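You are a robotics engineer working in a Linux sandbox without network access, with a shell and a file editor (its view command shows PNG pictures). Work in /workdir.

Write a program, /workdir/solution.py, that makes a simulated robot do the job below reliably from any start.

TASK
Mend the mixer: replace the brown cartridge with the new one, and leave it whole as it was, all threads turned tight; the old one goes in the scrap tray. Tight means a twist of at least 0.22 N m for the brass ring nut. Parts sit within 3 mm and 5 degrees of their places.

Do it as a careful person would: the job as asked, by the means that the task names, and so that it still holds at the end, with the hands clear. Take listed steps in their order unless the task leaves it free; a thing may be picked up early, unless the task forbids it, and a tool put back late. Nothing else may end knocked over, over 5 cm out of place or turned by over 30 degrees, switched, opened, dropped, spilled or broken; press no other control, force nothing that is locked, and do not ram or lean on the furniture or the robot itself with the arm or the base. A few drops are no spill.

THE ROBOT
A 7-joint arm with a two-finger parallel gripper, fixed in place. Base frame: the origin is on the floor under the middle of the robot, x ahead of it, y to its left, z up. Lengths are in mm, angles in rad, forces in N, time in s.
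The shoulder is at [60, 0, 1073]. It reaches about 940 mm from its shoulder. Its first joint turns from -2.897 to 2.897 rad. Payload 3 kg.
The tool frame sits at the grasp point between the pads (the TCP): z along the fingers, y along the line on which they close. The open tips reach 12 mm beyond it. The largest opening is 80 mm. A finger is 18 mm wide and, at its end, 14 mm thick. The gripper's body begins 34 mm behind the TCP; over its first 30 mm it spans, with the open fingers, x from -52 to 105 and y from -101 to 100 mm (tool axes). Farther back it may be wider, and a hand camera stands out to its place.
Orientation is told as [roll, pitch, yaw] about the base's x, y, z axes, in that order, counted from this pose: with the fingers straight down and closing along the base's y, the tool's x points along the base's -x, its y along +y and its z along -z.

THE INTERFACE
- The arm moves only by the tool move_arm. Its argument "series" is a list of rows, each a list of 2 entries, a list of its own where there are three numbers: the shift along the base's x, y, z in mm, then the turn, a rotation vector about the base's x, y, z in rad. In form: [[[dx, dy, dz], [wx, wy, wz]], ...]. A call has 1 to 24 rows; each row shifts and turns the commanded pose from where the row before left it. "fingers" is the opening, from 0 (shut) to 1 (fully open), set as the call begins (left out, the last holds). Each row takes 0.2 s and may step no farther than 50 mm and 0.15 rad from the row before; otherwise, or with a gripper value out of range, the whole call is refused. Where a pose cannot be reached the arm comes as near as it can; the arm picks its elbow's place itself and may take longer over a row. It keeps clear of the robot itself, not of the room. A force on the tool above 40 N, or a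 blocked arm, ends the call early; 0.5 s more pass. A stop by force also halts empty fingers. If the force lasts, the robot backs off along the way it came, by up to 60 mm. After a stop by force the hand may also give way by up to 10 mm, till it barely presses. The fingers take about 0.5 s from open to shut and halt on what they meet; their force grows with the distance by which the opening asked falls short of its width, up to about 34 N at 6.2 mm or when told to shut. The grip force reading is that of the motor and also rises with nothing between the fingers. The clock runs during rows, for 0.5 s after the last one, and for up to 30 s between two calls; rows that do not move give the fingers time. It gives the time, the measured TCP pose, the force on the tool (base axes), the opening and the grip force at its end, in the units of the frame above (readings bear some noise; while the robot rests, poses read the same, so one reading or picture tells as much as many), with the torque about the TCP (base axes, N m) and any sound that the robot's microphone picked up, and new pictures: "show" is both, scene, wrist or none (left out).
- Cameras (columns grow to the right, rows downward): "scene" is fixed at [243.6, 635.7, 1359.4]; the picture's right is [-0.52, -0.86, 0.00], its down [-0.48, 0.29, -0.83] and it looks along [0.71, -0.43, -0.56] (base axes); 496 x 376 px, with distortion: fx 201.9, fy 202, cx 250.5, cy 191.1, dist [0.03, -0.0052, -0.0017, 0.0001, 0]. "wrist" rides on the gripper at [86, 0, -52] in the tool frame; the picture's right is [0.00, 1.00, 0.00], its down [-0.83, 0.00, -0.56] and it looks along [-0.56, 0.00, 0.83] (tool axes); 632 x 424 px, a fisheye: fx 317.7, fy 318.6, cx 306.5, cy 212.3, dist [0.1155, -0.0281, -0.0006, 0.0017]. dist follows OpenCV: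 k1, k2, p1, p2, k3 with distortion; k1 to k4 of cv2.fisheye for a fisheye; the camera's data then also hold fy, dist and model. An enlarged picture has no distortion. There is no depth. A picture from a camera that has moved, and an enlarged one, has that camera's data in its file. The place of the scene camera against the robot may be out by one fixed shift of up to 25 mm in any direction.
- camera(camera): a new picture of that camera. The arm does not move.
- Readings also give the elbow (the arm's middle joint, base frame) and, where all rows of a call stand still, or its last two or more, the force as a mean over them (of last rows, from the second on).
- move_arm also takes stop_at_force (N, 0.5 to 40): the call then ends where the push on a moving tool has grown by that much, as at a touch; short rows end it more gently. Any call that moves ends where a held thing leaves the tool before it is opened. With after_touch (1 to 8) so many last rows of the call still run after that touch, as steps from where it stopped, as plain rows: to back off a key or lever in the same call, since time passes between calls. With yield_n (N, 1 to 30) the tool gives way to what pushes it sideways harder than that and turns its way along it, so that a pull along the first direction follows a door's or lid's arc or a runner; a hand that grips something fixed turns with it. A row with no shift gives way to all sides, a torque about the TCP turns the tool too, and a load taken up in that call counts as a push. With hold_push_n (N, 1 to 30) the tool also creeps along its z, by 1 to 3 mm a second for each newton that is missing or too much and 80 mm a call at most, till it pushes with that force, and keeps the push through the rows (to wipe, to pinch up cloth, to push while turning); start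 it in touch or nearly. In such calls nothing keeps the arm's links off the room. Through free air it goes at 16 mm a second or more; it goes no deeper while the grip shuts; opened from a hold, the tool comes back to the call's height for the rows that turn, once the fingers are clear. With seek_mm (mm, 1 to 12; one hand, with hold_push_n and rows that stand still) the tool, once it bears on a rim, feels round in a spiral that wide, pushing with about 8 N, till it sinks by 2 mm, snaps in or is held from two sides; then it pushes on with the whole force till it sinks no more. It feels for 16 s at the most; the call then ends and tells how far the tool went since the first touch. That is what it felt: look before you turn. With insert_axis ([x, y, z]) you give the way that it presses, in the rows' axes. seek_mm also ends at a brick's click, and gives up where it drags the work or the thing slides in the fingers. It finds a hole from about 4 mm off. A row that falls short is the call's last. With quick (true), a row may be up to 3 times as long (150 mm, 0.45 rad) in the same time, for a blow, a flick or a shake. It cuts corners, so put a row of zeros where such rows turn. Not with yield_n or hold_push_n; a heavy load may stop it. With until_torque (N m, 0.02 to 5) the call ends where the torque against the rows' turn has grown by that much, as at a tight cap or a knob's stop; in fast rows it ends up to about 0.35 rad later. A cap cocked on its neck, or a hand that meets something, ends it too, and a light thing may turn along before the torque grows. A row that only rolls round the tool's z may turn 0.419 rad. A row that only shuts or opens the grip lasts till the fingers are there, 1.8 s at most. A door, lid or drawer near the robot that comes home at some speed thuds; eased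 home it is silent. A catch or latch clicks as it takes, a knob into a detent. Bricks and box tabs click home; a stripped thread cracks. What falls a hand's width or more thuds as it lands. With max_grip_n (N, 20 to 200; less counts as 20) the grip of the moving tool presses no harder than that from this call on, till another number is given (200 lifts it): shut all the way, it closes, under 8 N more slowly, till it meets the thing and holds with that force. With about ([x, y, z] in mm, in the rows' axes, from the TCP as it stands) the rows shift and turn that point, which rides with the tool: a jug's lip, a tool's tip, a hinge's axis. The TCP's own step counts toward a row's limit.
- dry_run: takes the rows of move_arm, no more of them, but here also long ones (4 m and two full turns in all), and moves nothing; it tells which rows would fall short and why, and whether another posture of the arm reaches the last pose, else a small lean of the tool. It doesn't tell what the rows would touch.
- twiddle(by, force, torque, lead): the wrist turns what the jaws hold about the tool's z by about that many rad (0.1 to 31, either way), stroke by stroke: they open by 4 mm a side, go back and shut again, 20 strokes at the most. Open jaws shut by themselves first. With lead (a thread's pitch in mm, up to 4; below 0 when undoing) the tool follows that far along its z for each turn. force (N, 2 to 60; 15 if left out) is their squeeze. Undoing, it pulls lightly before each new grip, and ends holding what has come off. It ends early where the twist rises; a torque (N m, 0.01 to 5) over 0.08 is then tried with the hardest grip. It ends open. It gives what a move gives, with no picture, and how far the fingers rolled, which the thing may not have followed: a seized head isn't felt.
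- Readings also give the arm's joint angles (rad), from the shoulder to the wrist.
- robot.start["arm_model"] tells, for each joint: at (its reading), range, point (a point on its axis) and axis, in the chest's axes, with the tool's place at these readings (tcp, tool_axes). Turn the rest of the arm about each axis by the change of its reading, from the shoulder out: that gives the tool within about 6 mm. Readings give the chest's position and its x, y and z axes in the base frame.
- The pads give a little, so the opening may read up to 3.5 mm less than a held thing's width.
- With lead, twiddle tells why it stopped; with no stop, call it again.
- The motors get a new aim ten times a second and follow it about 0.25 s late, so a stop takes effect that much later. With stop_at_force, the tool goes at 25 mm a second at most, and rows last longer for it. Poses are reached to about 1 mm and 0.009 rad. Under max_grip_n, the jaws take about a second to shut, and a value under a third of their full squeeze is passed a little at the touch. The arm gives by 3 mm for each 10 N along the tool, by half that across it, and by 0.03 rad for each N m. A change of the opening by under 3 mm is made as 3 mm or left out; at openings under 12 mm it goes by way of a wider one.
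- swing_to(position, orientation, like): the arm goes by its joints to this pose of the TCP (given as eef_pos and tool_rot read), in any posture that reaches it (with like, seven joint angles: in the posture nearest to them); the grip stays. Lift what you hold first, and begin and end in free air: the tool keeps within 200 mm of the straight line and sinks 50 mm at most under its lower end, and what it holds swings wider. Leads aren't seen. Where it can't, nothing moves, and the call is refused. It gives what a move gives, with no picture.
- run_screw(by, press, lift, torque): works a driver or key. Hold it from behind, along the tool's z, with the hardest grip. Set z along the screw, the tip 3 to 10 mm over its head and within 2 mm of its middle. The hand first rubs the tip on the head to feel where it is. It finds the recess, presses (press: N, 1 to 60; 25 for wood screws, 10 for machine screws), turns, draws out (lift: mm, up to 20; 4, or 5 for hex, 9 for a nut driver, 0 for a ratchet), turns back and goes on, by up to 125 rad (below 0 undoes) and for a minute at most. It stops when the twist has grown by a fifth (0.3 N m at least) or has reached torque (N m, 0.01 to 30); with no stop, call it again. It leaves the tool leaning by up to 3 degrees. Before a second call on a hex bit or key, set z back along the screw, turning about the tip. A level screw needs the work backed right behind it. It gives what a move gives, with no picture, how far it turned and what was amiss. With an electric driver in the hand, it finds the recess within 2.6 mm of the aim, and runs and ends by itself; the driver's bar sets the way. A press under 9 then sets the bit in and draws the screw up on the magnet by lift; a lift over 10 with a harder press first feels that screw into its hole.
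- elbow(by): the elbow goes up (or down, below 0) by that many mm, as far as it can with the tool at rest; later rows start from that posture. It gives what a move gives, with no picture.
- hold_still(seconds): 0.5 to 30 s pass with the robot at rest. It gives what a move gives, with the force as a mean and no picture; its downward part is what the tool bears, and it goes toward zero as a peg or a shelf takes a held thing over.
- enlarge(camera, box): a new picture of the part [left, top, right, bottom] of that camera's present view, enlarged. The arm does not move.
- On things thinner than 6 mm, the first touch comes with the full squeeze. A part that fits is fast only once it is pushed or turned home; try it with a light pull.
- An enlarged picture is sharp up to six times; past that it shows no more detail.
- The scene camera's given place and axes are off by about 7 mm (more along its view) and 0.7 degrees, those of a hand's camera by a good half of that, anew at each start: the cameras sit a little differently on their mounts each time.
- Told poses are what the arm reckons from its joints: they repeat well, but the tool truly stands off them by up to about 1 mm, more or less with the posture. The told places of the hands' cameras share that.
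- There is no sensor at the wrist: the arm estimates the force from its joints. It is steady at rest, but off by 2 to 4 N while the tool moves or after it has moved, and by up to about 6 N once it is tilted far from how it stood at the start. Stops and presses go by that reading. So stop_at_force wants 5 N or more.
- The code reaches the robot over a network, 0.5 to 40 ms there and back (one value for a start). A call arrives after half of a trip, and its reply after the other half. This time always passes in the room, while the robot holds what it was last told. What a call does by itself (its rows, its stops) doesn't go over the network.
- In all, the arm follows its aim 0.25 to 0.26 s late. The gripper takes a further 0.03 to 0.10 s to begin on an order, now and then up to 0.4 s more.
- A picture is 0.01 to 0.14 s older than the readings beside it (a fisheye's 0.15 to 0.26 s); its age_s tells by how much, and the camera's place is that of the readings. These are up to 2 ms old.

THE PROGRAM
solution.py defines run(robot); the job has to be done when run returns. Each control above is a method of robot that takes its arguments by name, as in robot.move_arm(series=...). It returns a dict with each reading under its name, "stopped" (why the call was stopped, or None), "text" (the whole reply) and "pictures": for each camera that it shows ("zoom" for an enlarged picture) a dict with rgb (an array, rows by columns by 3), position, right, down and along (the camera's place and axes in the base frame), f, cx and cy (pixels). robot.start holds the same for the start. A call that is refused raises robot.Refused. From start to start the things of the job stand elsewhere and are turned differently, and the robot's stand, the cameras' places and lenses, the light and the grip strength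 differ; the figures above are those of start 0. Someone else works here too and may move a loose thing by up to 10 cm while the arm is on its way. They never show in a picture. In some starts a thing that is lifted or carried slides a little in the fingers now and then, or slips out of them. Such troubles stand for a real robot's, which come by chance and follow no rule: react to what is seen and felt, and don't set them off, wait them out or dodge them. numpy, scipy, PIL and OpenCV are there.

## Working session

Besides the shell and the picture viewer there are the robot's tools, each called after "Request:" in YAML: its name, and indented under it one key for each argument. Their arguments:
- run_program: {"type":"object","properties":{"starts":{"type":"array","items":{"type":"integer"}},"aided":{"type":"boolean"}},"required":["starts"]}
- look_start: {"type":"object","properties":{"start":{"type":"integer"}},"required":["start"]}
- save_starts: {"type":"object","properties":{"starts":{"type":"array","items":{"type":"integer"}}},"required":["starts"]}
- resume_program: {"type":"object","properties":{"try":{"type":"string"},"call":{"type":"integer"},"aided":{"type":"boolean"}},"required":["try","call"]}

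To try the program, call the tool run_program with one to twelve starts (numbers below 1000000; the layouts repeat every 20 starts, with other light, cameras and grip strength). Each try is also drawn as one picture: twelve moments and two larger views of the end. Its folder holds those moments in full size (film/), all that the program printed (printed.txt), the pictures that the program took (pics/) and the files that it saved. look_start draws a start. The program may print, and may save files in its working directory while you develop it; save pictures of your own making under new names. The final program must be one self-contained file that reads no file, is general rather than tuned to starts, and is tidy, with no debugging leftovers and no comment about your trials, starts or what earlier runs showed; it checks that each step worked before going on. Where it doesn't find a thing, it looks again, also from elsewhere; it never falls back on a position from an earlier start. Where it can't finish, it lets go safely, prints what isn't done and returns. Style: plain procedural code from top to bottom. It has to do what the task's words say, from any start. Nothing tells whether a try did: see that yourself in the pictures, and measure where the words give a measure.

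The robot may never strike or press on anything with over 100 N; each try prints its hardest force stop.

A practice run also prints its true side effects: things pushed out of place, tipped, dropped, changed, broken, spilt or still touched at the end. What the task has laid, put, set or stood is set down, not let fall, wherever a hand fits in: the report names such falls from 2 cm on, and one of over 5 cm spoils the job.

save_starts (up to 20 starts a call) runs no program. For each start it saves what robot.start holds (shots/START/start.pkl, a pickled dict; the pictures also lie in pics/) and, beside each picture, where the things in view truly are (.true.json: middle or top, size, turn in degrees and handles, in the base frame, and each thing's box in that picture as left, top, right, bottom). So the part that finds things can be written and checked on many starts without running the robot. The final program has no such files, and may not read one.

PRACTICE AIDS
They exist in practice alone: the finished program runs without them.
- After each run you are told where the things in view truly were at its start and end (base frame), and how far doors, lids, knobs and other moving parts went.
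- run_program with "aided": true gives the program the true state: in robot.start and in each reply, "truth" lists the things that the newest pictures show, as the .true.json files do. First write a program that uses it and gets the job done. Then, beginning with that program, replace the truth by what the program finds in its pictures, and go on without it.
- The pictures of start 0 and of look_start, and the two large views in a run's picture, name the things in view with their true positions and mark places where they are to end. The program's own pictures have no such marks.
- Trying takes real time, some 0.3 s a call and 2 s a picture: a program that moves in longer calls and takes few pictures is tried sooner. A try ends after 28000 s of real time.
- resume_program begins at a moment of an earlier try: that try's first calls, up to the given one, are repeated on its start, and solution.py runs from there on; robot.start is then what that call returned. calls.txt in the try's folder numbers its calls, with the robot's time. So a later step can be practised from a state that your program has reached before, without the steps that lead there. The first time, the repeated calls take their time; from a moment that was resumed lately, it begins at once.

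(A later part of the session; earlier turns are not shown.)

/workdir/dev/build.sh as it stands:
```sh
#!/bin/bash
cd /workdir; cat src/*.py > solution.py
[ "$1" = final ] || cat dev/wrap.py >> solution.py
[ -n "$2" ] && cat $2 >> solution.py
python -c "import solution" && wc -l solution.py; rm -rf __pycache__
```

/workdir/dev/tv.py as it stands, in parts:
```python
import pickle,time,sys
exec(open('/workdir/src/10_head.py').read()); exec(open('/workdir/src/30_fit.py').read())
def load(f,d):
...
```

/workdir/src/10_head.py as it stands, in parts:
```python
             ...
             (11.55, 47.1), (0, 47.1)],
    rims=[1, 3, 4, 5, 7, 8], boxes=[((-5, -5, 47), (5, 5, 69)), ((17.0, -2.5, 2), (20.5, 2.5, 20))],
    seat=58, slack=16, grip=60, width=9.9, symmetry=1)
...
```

```bash
cd /workdir && cat dev/ed.py dev/wrap.py dev/key.py dev/slips.py && python - <<'E'
import re
s=open('src/10_head.py').read()
s=s.replace("boxes=[((-5, -5, 47), (5, 5, 69)), ((17.0, -2.5, 2), (20.5, 2.5, 20))]","boxes=[((-4.8, -4.8, 47), (4.8, 4.8, 68.5)), ((17.4, -2.9, 1.5), (20, 2.9, 25.5))]")
open('src/10_head.py','w').write(s)
E
dev/build.sh final
```

```text
def sub(f,*pairs):
    f='/workdir/src/'+f if '/' not in f else f
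    s=open(f).read()
    for a,b in zip(pairs[::2],pairs[1::2]):
        assert s.count(a)==1,(f,s.count(a),a); s=s.replace(a,b)
    open(f,'w').write(s)
def between(f,a,b,new):
    f='/workdir/src/'+f; s=open(f).read(); i=s.index(a); j=s.index(b,i+1) if b else len(s); open(f,'w').write(s[:i]+new+s[j:])


# ================================================================ development logging
import pickle as _pk, time as _tm, traceback as _tb
import builtins as _bi
_LOG = []
def print(*a):
    with open("log.txt", "a") as f: _bi.print(*a, file=f)
    if str(a[0]).startswith(("Stopped", "The mixer", "Traceback")): _bi.print(*a)
_D = dict(n=0, truth={}, job=None, fits=[], pics=0)
_NAMES = {"lever": "chrome lever", "dome": "chrome dome", "ring": "red limit ring", "nut": "brass ring nut",
          "old cartridge": "brown cartridge", "new cartridge": "cartridge"}
def _fmt(v):
    if isinstance(v, np.ndarray) and v.shape == (4, 4):
        job = _D["job"]
        T = v if job is None or job.mixer is None or np.linalg.norm(v[:3, 3]) < 200 else relative(job.mixer, v)
        return f"<{np.round(T[:3,3],1).tolist()} {np.round(np.degrees(Rotation.from_matrix(T[:3,:3]).as_euler('xyz')),1).tolist()}>"
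    if isinstance(v, (tuple, list)): return "(" + ", ".join(_fmt(a) for a in v[:3]) + ")"
    if isinstance(v, np.ndarray): return str(np.round(v, 2).tolist()) if v.size < 8 else f"array{v.shape}"
    if isinstance(v, float): return f"{v:.2f}"
    if isinstance(v, (dict, SimpleNamespace)): return "."
    return str(v)
def _true(name):
    t = _D["truth"].get(_NAMES.get(name, name)); job = _D["job"]
    if not t or job.mixer is None: return ""
    p = transform(np.linalg.inv(job.mixer), [*t["centre"][:2], t["foot_top_z"][0]])
    yaw = (t["yaw"] + 90 - np.degrees(yaw_of(job.mixer)) + 180) % 360 - 180
    back = {"lever": 28.3, "old cartridge": -1.5, "new cartridge": -1.5}.get(name, 0)
    p[:2] += back * np.array([np.cos(np.radians(yaw)), np.sin(np.radians(yaw))])
    return f" TRUE {np.round(p,1).tolist()} yaw {yaw:.0f} tilt {t['tilt']}"
class _Robot:
    def __init__(s, r): s.r = r; s.start = r.start; s.Refused = r.Refused
    def __getattr__(s, k):
        def f(**a):
            o = getattr(s.r, k)(**a); _D["n"] += 1
            if o.get("truth"): _D["truth"] = {t["name"]: t for t in o["truth"] if "centre" in t}
            if k == "move_arm":
                extra = [l for l in o["text"].split("\n") if not l.startswith(("joints allow", "stopped in", "mean force", "stops so far")) and l.split(":")[0] not in ("time", "eef_pos", "tool_rot", "force", "torque", "opening", "gripper_force", "joint angles", "elbow", "chest position", "chest axes")]
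                sh = np.sum([r[0] for r in a["series"]], 0); tu = np.sum([r[1] for r in a["series"]], 0)
                if o["stopped"] and "as much as was asked" not in o["stopped"] and "torque" not in o["stopped"][:60]: print("  EVENT", _D["n"], o["stopped"][:70], _fmt(hand_pose(o)))
                print(f"      #{_D['n']} t{o['time']} d{np.round(sh,1).tolist()} w{tu[2]:.2f}", {x: round(y, 2) if isinstance(y, float) else y for x, y in a.items() if x != "series"} or "", _fmt(hand_pose(o)), "F", o["force"], "Tz", o["torque"][2], "o", o["opening"], o["gripper_force"], ("STOP " + o["stopped"][:90]) if o["stopped"] else "", extra or "")
            return o
        return f
def _trace(fn):
    f = globals()[fn]
    def g(*a, **k):
        if a and isinstance(a[0], SimpleNamespace): _D["job"] = a[0]
        names = [x for x in a if isinstance(x, str)]
        if fn in ("take_off", "put_on", "scrap", "survey"): print("=====", fn, *names)
        t = _tm.process_time(); r = f(*a, **k)
        print(f"  {fn}({', '.join(_fmt(x) for x in a[1:])}) -> {_fmt(r)}" + (_true(names[0]) if names and fn in ("inspect", "locate", "pose_in_hand") else _true("new cartridge") if fn == "find_key" else ""), f"[#{_D['n']} cpu {_tm.process_time()-t:.1f}]")
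        if fn == "pose_in_hand": print("      world", _fmt(hand_pose(a[0].reading) @ r))
        if fn == "find_mixer":
            print("   mixer", np.round(a[0].mixer[:3, 3], 2), np.degrees(yaw_of(a[0].mixer)).round(2), "mount", _fmt(a[0].mount), _true("dome"))
        if fn in ("survey", "take_off", "put_on", "scrap"):
            _pk.dump({k: v for k, v in vars(a[0]).items() if k != "robot"}, open(f"job_{_D['n']}.pkl", "wb"))
        return r
    g.__name__ = fn; globals()[fn] = g
for _fn in "find_mixer measure_mixer map_bench tray_in find_tray part_candidates inspect search_for locate find_key pose_in_hand choose_grip choose_spot choose_tray_spot grip pick_up set_down park unscrew_nut tighten_nut lower_into_place press_home install survey take_off scrap put_on give_up".split():
    if _fn in globals(): _trace(_fn)
_look, _fit, _share, _adjust, _run = look, fit_part, colour_share, adjust, run
def look(job, *a):
    p = _look(job, *a); p["id"] = _D["n"]
    cv2.imwrite(f"p{_D['n']:03d}.png", p["rgb"][::-1, ::-1, ::-1])
    _pk.dump(dict({k: v for k, v in p.items() if k != "rgb"}, truth=_D["truth"], mixer=job.mixer, wb=job.white_balance, opening=job.reading["opening"]), open(f"p{_D['n']:03d}.pkl", "wb"))
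    return p
def fit_part(picture, part, guess, search, spread):
    r = _fit(picture, part, guess, search, spread)
    name = [n for n, p in PARTS.items() if p["profile"][-1] == part["profile"][-1] and p["colour"] == part.get("colour", p["colour"])][-1]
    print(f"    fit p{picture['id']:03d} {name} {_fmt(r[0])} match {r[1]:.2f}")
    _D["fits"].append(dict(id=picture["id"], name=name, guess=guess, search=search.astype(np.float32) if len(search) < 20000 else None, spread=spread, place=r[0], match=r[1]))
    _pk.dump(_D["fits"], open("fits.pkl", "wb"))
    return r
def colour_share(*a):
    r = _share(*a); print(f"    share {r:.2f}"); return r
def adjust(s, m):
    r = _adjust(s, m); print("    adjust", len(s), np.round(r[0][:3, 3], 2), np.degrees(yaw_of(r[0])).round(2), _fmt(r[1]), round(r[2], 3)); return r
def run(robot):
    try: _run(_Robot(robot))
    except Exception: print(_tb.format_exc())
    try:
        o = robot.camera(camera="scene")
        for t in o.get("truth") or []: print("END", t)
    except Exception: pass
exec(open('/workdir/dev/tune.py').read().split("if __name__")[0])
import re
def cases(pat):
    for run in sorted(sum((glob.glob(a) for a in pat),[])):
        F=pickle.load(open(f'{run}/fits.pkl','rb')); L=[l for l in open(f'{run}/log.txt') if 'find_key(' in l]
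        K=[f for f in F if list(f['spread'])==[5,5,0,0,0,0]]
        for i,l in enumerate(L):
            m=re.search(r'yaw (-?\d+) tilt',l)
            if m: yield run,K[3*i:3*i+3],float(m.group(1))
def score(run,K):
    yaws=span(np.pi,0.02)[:-1]; S=[]
    for f in K:
        p=loadp(run,f['id']); field=blurred_lines(p,edge_lines(p),f['place'],0.4); s=[]
        for yaw in yaws:
            T=p['mixer']@pose(relative(p['mixer'],f['place'])[:3,3],yaw); e=visible_edges(dict(CARTRIDGE,rims=[]),relative(T,p['frame'])[:3,3])
            s.append((edge_match(p,field,e,T[None])[0]-0.15)*e.shape[1])
        S.append(s)
    return yaws,np.array(S)
if __name__=='__main__':
  for run,K,true in cases(sys.argv[1:]):
    yaws,S=score(run,K); s=S.sum(0)
    four=[s[abs(wrap(yaws-np.radians(true+90*k)))<0.1].max() for k in range(4)]
    print(run[5:],K[0]['id'],'true',true,'found',np.degrees(yaws[s.argmax()]).round(1),np.round(four),'key vs view',[int(np.degrees(wrap(np.radians(true)+yaw_of(loadp(run,f['id'])['mixer'])-yaw_of(loadp(run,f['id'])['hand'])))) for f in K])
import sys,glob,re
for f in sorted(sum((glob.glob(a+'/log.txt') for a in sys.argv[1:]),[])):
    L=open(f).read().split('\n'); step=''; out=[]
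    for i,l in enumerate(L):
        if l.startswith('====='): step=l[6:]
        if 'EVENT' in l:
            t=next((re.search(r'TRUE.*tilt \d+',m).group(0) for m in L[i:] if 'TRUE' in m and 'inspect' in m),'?')
            out.append(f"   {step} #{l.split()[1]} {'slip' if 'left the tool' in l else l[24:70]} at {l[l.index('<')+1:l.index(']')+1]} {t}")
    T='\n'.join(L); end=[l for l in L if l.startswith(('Stopped','The mixer','Traceback'))]
    print(f.split('/')[1],'OK' if end and end[0].startswith('The') else end and end[0][:70],'| searches',T.count('search_for('),'looks in hand',T.count('pose_in_hand('),'grips',T.count(' grip('))
    for o in out: print(o)
1020 solution.py
```

Request:
run_program:
  starts: [40,41,42]

```text
start 40: the program ran to its end; ended at 608 s after 331 calls; force stops 0; side effects: none; picture: runs/026_start40/film.png
truly, at the start (base frame, mm): cartridge middle [513.0, 381.0, 774.0], turned -85.0 degrees; chrome dome middle [655.0, 373.0, 830.0], turned -45.0 degrees; chrome lever middle [636.0, 353.0, 864.0], turned -45.0 degrees; scrap tray top [664.0, 218.0, 744.0], turned -16.0 degrees
truly, at the end (base frame, mm): chrome dome middle [655.0, 373.0, 830.0], turned -45.0 degrees; chrome lever middle [636.0, 353.0, 864.0], turned -45.0 degrees; brown cartridge middle [666.0, 220.0, 778.0], turned -41.0 degrees; scrap tray top [664.0, 218.0, 744.0], turned -16.0 degrees; scrap tray middle [664.0, 218.0, 753.0], turned -16.0 degrees; tap leaflet middle [718.0, 630.0, 873.0], turned -43.0 degrees
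The mixer is mended and the old cartridge is in the scrap tray.

start 41: the program ran to its end; ended at 390 s after 228 calls; force stops 0; side effects: none; picture: runs/026_start41/film.png
truly, at the start (base frame, mm): cartridge middle [436.0, 407.0, 774.0], turned -101.0 degrees; chrome dome middle [585.0, 443.0, 830.0], turned -45.0 degrees; chrome lever middle [565.0, 424.0, 864.0], turned -45.0 degrees; scrap tray top [609.0, 277.0, 744.0], turned -11.0 degrees
truly, at the end (base frame, mm): cartridge middle [586.0, 445.0, 832.0], turned -45.0 degrees; brass ring nut middle [474.0, 568.0, 748.0], turned 96.0 degrees; chrome dome middle [345.0, 627.0, 756.0], turned -45.0 degrees; chrome lever middle [426.0, 570.0, 756.0], turned -24.0 degrees; brown cartridge middle [610.0, 277.0, 778.0], turned -63.0 degrees; scrap tray top [609.0, 277.0, 744.0], turned -11.0 degrees; tap leaflet middle [661.0, 633.0, 873.0], turned -32.0 degrees; scrap tray middle [609.0, 277.0, 753.0], turned -11.0 degrees
Stopped because the nut does not go home. Not done: put on the nut, put on the ring, put on the dome, put on the lever.

start 42: the program ran to its end; ended at 627 s after 332 calls; force stops 0; side effects: none; picture: runs/026_start42/film.png
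truly, at the start (base frame, mm): cartridge middle [326.0, 290.0, 774.0], turned 60.0 degrees; chrome dome middle [479.0, 267.0, 830.0], turned -45.0 degrees; chrome lever middle [459.0, 247.0, 864.0], turned -45.0 degrees; scrap tray top [503.0, 86.0, 744.0], turned -53.0 degrees
truly, at the end (base frame, mm): chrome dome middle [479.0, 267.0, 830.0], turned -45.0 degrees; chrome lever middle [459.0, 247.0, 864.0], turned -46.0 degrees; brown cartridge middle [506.0, 86.0, 778.0], turned -79.0 degrees; scrap tray top [503.0, 86.0, 744.0], turned -53.0 degrees; tap leaflet middle [637.0, 426.0, 873.0], turned -24.0 degrees; scrap tray middle [503.0, 86.0, 753.0], turned -53.0 degrees
The mixer is mended and the old cartridge is in the scrap tray.
```

```bash
cd /workdir && cp solution.py dev/keep/solution_026_final.py && ls runs/026_start41 runs/026_start41/pics | head -80; sed -n 165,230p runs/026_start41/calls.txt | cut -c1-260
```

```text
runs/026_start41:
calls.txt
film
film.png
pics
printed.txt
solution.py

runs/026_start41/pics:
000_scene.json
000_scene.png
000_wrist.json
000_wrist.png
002_wrist.json
002_wrist.png
004_zoom.json
004_zoom.png
007_zoom.json
007_zoom.png
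009_zoom.json
009_zoom.png
011_zoom.json
011_zoom.png
014_zoom.json
014_zoom.png
016_zoom.json
016_zoom.png
018_zoom.json
018_zoom.png
021_zoom.json
021_zoom.png
023_zoom.json
023_zoom.png
026_wrist.json
026_wrist.png
028_wrist.json
028_wrist.png
030_wrist.json
030_wrist.png
034_zoom.json
034_zoom.png
045_zoom.json
045_zoom.png
061_zoom.json
061_zoom.png
070_zoom.json
070_zoom.png
080_zoom.json
080_zoom.png
144_zoom.json
144_zoom.png
158_wrist.json
158_wrist.png
159_zoom.json
159_zoom.png
167_wrist.json
167_wrist.png
170_zoom.json
170_zoom.png
173_zoom.json
173_zoom.png
175_zoom.json
175_zoom.png
177_zoom.json
177_zoom.png
180_zoom.json
180_zoom.png
188_zoom.json
188_zoom.png
212_zoom.json
212_zoom.png
215_zoom.json
215_zoom.png
226_zoom.json
226_zoom.png
228_wrist.json
228_wrist.png
229_zoom.json
229_zoom.png
230_zoom.json
165 309.5 s move_arm
166 310.4 s move_arm
167 311.3 s move_arm
168 312.2 s move_arm
169 313.1 s move_arm
170 314.1 s move_arm
171 315.2 s move_arm
172 316.7 s move_arm
173 317.8 s move_arm
174 319.1 s move_arm
175 322.7 s move_arm
176 322.7 s enlarge
177 324.0 s move_arm
178 327.3 s move_arm
179 327.3 s enlarge
180 328.8 s move_arm
181 330.7 s move_arm
182 333.0 s move_arm
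183 334.7 s move_arm
184 336.0 s move_arm
185 338.0 s move_arm
186 340.7 s move_arm
187 342.0 s move_arm
188 343.1 s move_arm
189 343.1 s enlarge
190 345.3 s move_arm
191 345.3 s camera
192 345.3 s enlarge
193 345.6 s enlarge
194 348.1 s move_arm
195 348.1 s enlarge
196 349.5 s move_arm
197 351.4 s move_arm
198 353.2 s move_arm
199 354.1 s move_arm
200 356.0 s move_arm
201 357.1 s move_arm
202 358.3 s move_arm
203 358.3 s enlarge
204 359.7 s move_arm
205 361.6 s move_arm
206 363.4 s move_arm
207 364.3 s move_arm
208 366.3 s move_arm
209 367.2 s move_arm
210 368.3 s move_arm
211 368.3 s enlarge
212 369.8 s move_arm
213 371.7 s move_arm
214 373.5 s move_arm
215 374.4 s move_arm
216 376.4 s move_arm
217 377.5 s move_arm
218 378.6 s move_arm
219 378.6 s enlarge
220 380.0 s move_arm
221 381.9 s move_arm
222 383.8 s move_arm
223 384.7 s move_arm
224 386.6 s move_arm
225 387.7 s move_arm
226 388.8 s move_arm
227 388.8 s enlarge
228 390.1 s move_arm
```

View /workdir/runs/026_start41/film.png

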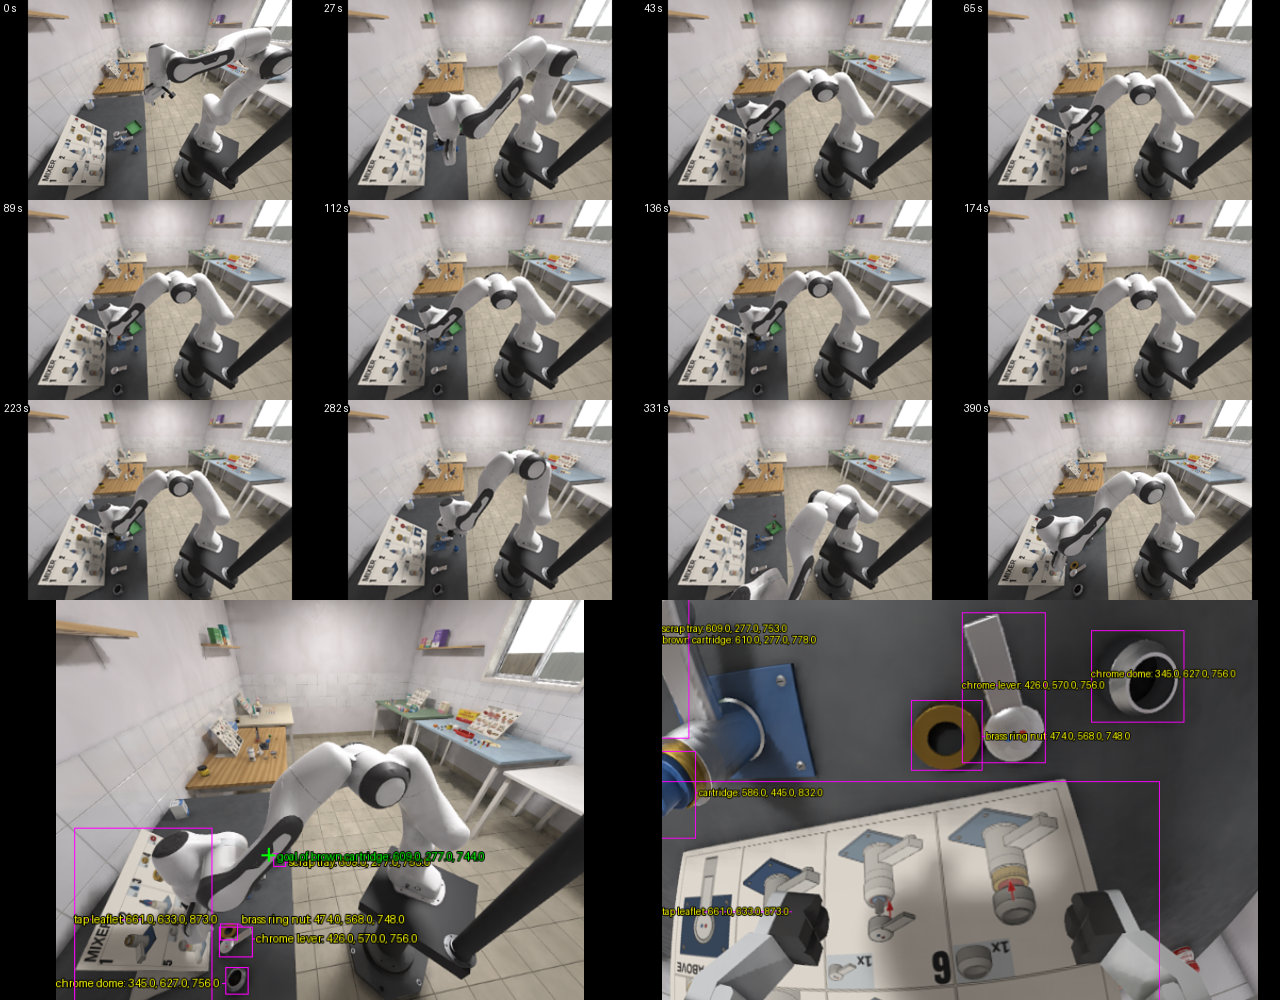

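```bash
cd /workdir && cat dev/mont.py; ls runs/026_start41/pics/*.png | tail -22; python - <<'E'
import cv2,glob,numpy as np
fs=sorted(glob.glob('runs/026_start41/pics/*.png'))
fs=[f for f in fs if int(f.split('/')[-1][:3])>=200][:12]
ims=[]
for f in fs:
    im=cv2.imread(f)[::-1,::-1]; s=380/im.shape[0]; im=cv2.resize(im,None,fx=s,fy=s)[:, :380]
    c=np.zeros((380,380,3),np.uint8); c[:im.shape[0],:im.shape[1]]=im; cv2.putText(c,f.split('/')[-1],(5,18),0,0.6,(0,255,255),2); ims.append(c)
while len(ims)%4: ims.append(ims[0]*0)
cv2.imwrite('/tmp/m.png',np.vstack([np.hstack(ims[i:i+4]) for i in range(0,len(ims),4)]))
E
```

```text
import sys
from PIL import Image, ImageDraw
# usage: mont.py out ncols scale files... (file[:r] rotates by 180)
out,n,sc=sys.argv[1],int(sys.argv[2]),float(sys.argv[3])
ims=[]
for f in sys.argv[4:]:
    r=f.endswith(':r'); f=f[:-2] if r else f
    a=Image.open(f).convert('RGB')
    if r: a=a.rotate(180)
    a=a.resize((int(a.width*sc),int(a.height*sc)),Image.LANCZOS)
    ImageDraw.Draw(a).text((3,3),'/'.join(f.split('/')[-3::2]),fill=(255,255,0)); ims.append(a)
w=max(a.width for a in ims);h=max(a.height for a in ims)
M=Image.new('RGB',(w*n,h*((len(ims)+n-1)//n)))
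for k,a in enumerate(ims): M.paste(a,(w*(k%n),h*(k//n)))
M.save(out)
runs/026_start41/pics/080_zoom.png
runs/026_start41/pics/144_zoom.png
runs/026_start41/pics/158_wrist.png
runs/026_start41/pics/159_zoom.png
runs/026_start41/pics/167_wrist.png
runs/026_start41/pics/170_zoom.png
runs/026_start41/pics/173_zoom.png
runs/026_start41/pics/175_zoom.png
runs/026_start41/pics/177_zoom.png
runs/026_start41/pics/180_zoom.png
runs/026_start41/pics/188_zoom.png
runs/026_start41/pics/212_zoom.png
runs/026_start41/pics/215_zoom.png
runs/026_start41/pics/226_zoom.png
runs/026_start41/pics/228_wrist.png
runs/026_start41/pics/229_zoom.png
runs/026_start41/pics/230_zoom.png
runs/026_start41/pics/233_zoom.png
runs/026_start41/pics/241_zoom.png
runs/026_start41/pics/250_zoom.png
runs/026_start41/pics/258_zoom.png
runs/026_start41/pics/267_zoom.png
```

View /tmp/m.png

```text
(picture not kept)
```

```bash
cd /workdir; grep -h "^END" runs/023_start3[0-3]/log.txt | grep -i leaflet | cut -c1-400; grep -h "^END" runs/02[23]_*/log.txt | sed "s/.*'name': '\([^']*\)'.*/\1/" | sort | uniq -c; cat dev/lib.py | head -40; sed -n 1,30p dev/tune.py
```

```text
END {'name': 'tap leaflet', 'centre': [873.0, -243.0, 873.0], 'size': [420.0, 193.0, 265.0], 'yaw': -83.0, 'tilt': 0, 'foot_top_z': [740.0, 1005.0]}
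END {'name': 'tap leaflet', 'centre': [574.0, 567.0, 873.0], 'size': [420.0, 193.0, 265.0], 'yaw': -24.0, 'tilt': 0, 'foot_top_z': [740.0, 1005.0]}
END {'name': 'tap leaflet', 'centre': [963.0, -349.0, 873.0], 'size': [420.0, 193.0, 265.0], 'yaw': -85.0, 'tilt': 0, 'foot_top_z': [740.0, 1005.0]}
END {'name': 'tap leaflet', 'centre': [812.0, 357.0, 873.0], 'size': [420.0, 193.0, 265.0], 'yaw': -55.0, 'tilt': 0, 'foot_top_z': [740.0, 1005.0]}
     15 brass ring nut
     20 brown cartridge
     19 cartridge
     20 chrome dome
     20 chrome lever
     17 red limit ring
     40 scrap tray
     20 tap leaflet
import pickle,glob,time,sys,os
src=''.join(open(f).read() for f in sorted(glob.glob('/workdir/src/*.py'))); exec(src)
def loadp(run,i):
    p=pickle.load(open(f'{run}/p{i:03d}.pkl','rb')); p['rgb']=np.ascontiguousarray(cv2.imread(f'{run}/p{i:03d}.png')[::-1,::-1,::-1]); return p
def ids(run): return sorted(int(os.path.basename(f)[1:-4]) for f in glob.glob(f'{run}/p[0-9]*.pkl'))
def loadjob(run,k=-1):
    fs=sorted(glob.glob(f'{run}/job_*.pkl'),key=lambda f:int(f.split('_')[-1][:-4])); return SimpleNamespace(**pickle.load(open(fs[k],'rb')))
def draw(p,part,T,scale=1.0,label='',col=(0,255,0)):
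    im=cv2.resize(p['rgb'],None,fx=scale,fy=scale,interpolation=cv2.INTER_CUBIC if scale>=1 else cv2.INTER_AREA).copy()
    if part is not None:
        e=visible_edges(part,relative(T,p['frame'])[:3,3])[0][::2]
        for q in project(p,transform(T,e))[0]: cv2.circle(im,tuple(np.round(((q+.5)*scale-.5)*8).astype(int)),5,col,-1,cv2.LINE_AA,3)
    im=np.ascontiguousarray(im[::-1,::-1,::-1]); cv2.putText(im,label,(4,16),0,.5,(0,255,255),1); return im
def mont(ims,n,f='/workdir/pics/m.png'):
    h=max(i.shape[0] for i in ims); w=max(i.shape[1] for i in ims); M=np.zeros((h*((len(ims)+n-1)//n),w*n,3),np.uint8)
    for k,i in enumerate(ims): M[k//n*h:k//n*h+i.shape[0],k%n*w:k%n*w+i.shape[1]]=i
    cv2.imwrite(f,M)
def desc(T): return np.round(T[:3,3],2).tolist(),np.round(np.degrees(Rotation.from_matrix(T[:3,:3]).as_euler('xyz')),1).tolist()
exec(open('/workdir/dev/lib.py').read())
def collect(runs):
    out=[]
    for run in runs:
        if not os.path.exists(f'{run}/fits.pkl'): continue
        for f in pickle.load(open(f'{run}/fits.pkl','rb')):
            p=pickle.load(open(f"{run}/p{f['id']:03d}.pkl",'rb')); rel=relative(p['mixer'],f['place'])
            kind='hand' if f['spread'][2]==3 else 'mixer' if f['spread'][2]==20 else 'bench'
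            out.append(dict(f,run=run,kind=kind,rel=rel,mixer=p['mixer']))
    return out
def tune(part,data,rims=None,ret=False):
    prof=np.array(part['profile'],float); F=[]
    for p,T in data:
        s=max(1,0.12*p['f']/project(p,T[:3,3])[1]); F.append(cv2.GaussianBlur(edge_lines(p),(0,0),s)*s*2.5)
    res={}
    for k in rims or part['rims']:
        one=dict(part,rims=[k],bars=[],boxes=[],dots=[]); sc=0
        drs=span(.6,.05); dzs=span(1.6,.1)
        for (p,T),f in zip(data,F):
            e=visible_edges(one,relative(T,p['frame'])[:3,3]); e=e[:,abs(e[0,:,2]-prof[k,1])+abs(e[1,:,2]-prof[k,1])<1e-6]
            if e.shape[1]<5: continue
            P=np.array([T@np.array([[1+a/prof[k,0],0,0,0],[0,1+a/prof[k,0],0,0],[0,0,1,b],[0,0,0,1]]) for a in drs for b in dzs])
            sc=sc+edge_match(p,f,e,P).reshape(len(drs),len(dzs))/len(data)
        if np.ndim(sc)==0: continue
        i,j=np.unravel_index(sc.argmax(),sc.shape); j0=len(dzs)//2
        res[k]=(np.round(prof[k]+[drs[i],dzs[j]],2).tolist(),sc.max().round(2),sc[len(drs)//2,j0].round(2))
    return res
if __name__=='__main__':
    A=collect(sorted(glob.glob('runs/02[01]_*')))
    for name in PARTS:
```

```bash
cd /workdir && ls runs/023_start30/film; ls runs | tail -30; python dev/slips.py 'runs/02[0-3]*' | cut -c1-200
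```

```text
00_0s.png
01_41s.png
02_62s.png
03_96s.png
04_138s.png
05_177s.png
06_254s.png
07_316s.png
08_434s.png
09_609s.png
10_677s.png
11_742s.png
020_start3
021_start12
021_start14
021_start15
021_start3
022_start20
022_start21
022_start22
022_start23
022_start24
022_start25
022_start26
022_start27
023_start28
023_start29
023_start30
023_start31
023_start32
023_start33
023_start34
023_start35
023_start36
023_start37
023_start38
023_start39
024_start22
025_start0
026_start40
026_start41
026_start42
020_start3 Stopped because the new cartridge does not go home. Not done: put on t | searches 0 looks in hand 10 grips 10
021_start12 Stopped because the dome does not go home. Not done: put on the dome,  | searches 0 looks in hand 14 grips 14
021_start14 Stopped because the dome does not go home. Not done: put on the dome,  | searches 0 looks in hand 15 grips 16
021_start15 OK | searches 2 looks in hand 10 grips 11
021_start3 Stopped because the old cartridge is not in the tray. Not done: scrap  | searches 1 looks in hand 3 grips 9
022_start20 Stopped because the nut was not found standing upright. Not done: put  | searches 2 looks in hand 6 grips 8
   take_off nut #115 slip at [-61.7, 461.3, 103.3] TRUE [-143.7, 459.0, -0.2] yaw -54 tilt 0
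   put_on new cartridge #159 slip at [-95.8, 107.2, 165.5] TRUE [-96.0, 112.2, -0.2] yaw -44 tilt 0
   put_on nut #210 slip at [-144.1, 459.4, 124.2] TRUE [-144.5, 536.1, -0.2] yaw -129 tilt 180
022_start21 OK | searches 0 looks in hand 10 grips 10
022_start22 OK | searches 0 looks in hand 10 grips 10
022_start23 OK | searches 0 looks in hand 10 grips 10
022_start24 Stopped because the dome was not found standing upright. Not done: put | searches 2 looks in hand 9 grips 9
   take_off dome #51 slip at [-18.6, 361.0, 44.6] TRUE [-20.9, 399.8, 0.8] yaw 3 tilt 0
   put_on dome #292 slip at [-9.5, 188.5, 164.8] TRUE [20.1, 215.9, 0.8] yaw 45 tilt 180
022_start25 OK | searches 0 looks in hand 10 grips 10
022_start26 OK | searches 0 looks in hand 10 grips 10
022_start27 OK | searches 0 looks in hand 12 grips 10
023_start28 OK | searches 0 looks in hand 10 grips 10
023_start29 OK | searches 1 looks in hand 10 grips 11
023_start30 OK | searches 0 looks in hand 19 grips 11
023_start31 OK | searches 0 looks in hand 10 grips 10
023_start32 OK | searches 0 looks in hand 12 grips 10
023_start33 OK | searches 1 looks in hand 11 grips 10
   take_off ring #63 slip at [-59.8, -340.8, 164.7] TRUE [-31.8, -324.9, -0.5] yaw -1 tilt 0
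023_start34 OK | searches 0 looks in hand 10 grips 10
023_start35 OK | searches 1 looks in hand 11 grips 11
023_start36 OK | searches 1 looks in hand 10 grips 12
   take_off nut #112 slip at [-3.9, 0.3, 164.8] TRUE [1.1, -0.4, 80.5] yaw 23 tilt 0
023_start37 OK | searches 0 looks in hand 10 grips 10
023_start38 OK | searches 0 looks in hand 10 grips 10
023_start39 OK | searches 0 looks in hand 11 grips 10
```

```bash
cd /workdir && python dev/mont.py /tmp/m.png 2 1.3 runs/022_start20/p218.png runs/022_start24/p298.png && grep -n "ring" runs/023_start33/log.txt | grep "fit p" | head
```

```text
88:    fit p056 ring <[0.4, 0.1, 92.0] [-0.1, 0.1, 0.1]> match 0.77
107:    fit p066 ring <[-51.2, -347.8, 0.0] [0.0, 0.0, -2.7]> match 0.05
111:    fit p069 ring <[-31.7, -326.8, 0.0] [0.0, 0.0, -0.2]> match 0.79
115:    fit p071 ring <[-31.3, -326.4, 0.0] [0.0, 0.0, -0.5]> match 0.90
361:    fit p254 ring <[-31.8, -326.2, 0.0] [0.0, 0.0, -23.0]> match 0.91
375:    fit p262 ring <[-0.6, -0.1, 151.1] [0.2, -0.4, -0.3]> match 0.66
387:    fit p270 ring <[1.0, -0.2, 91.8] [0.1, 0.2, 0.2]> match 0.78
```

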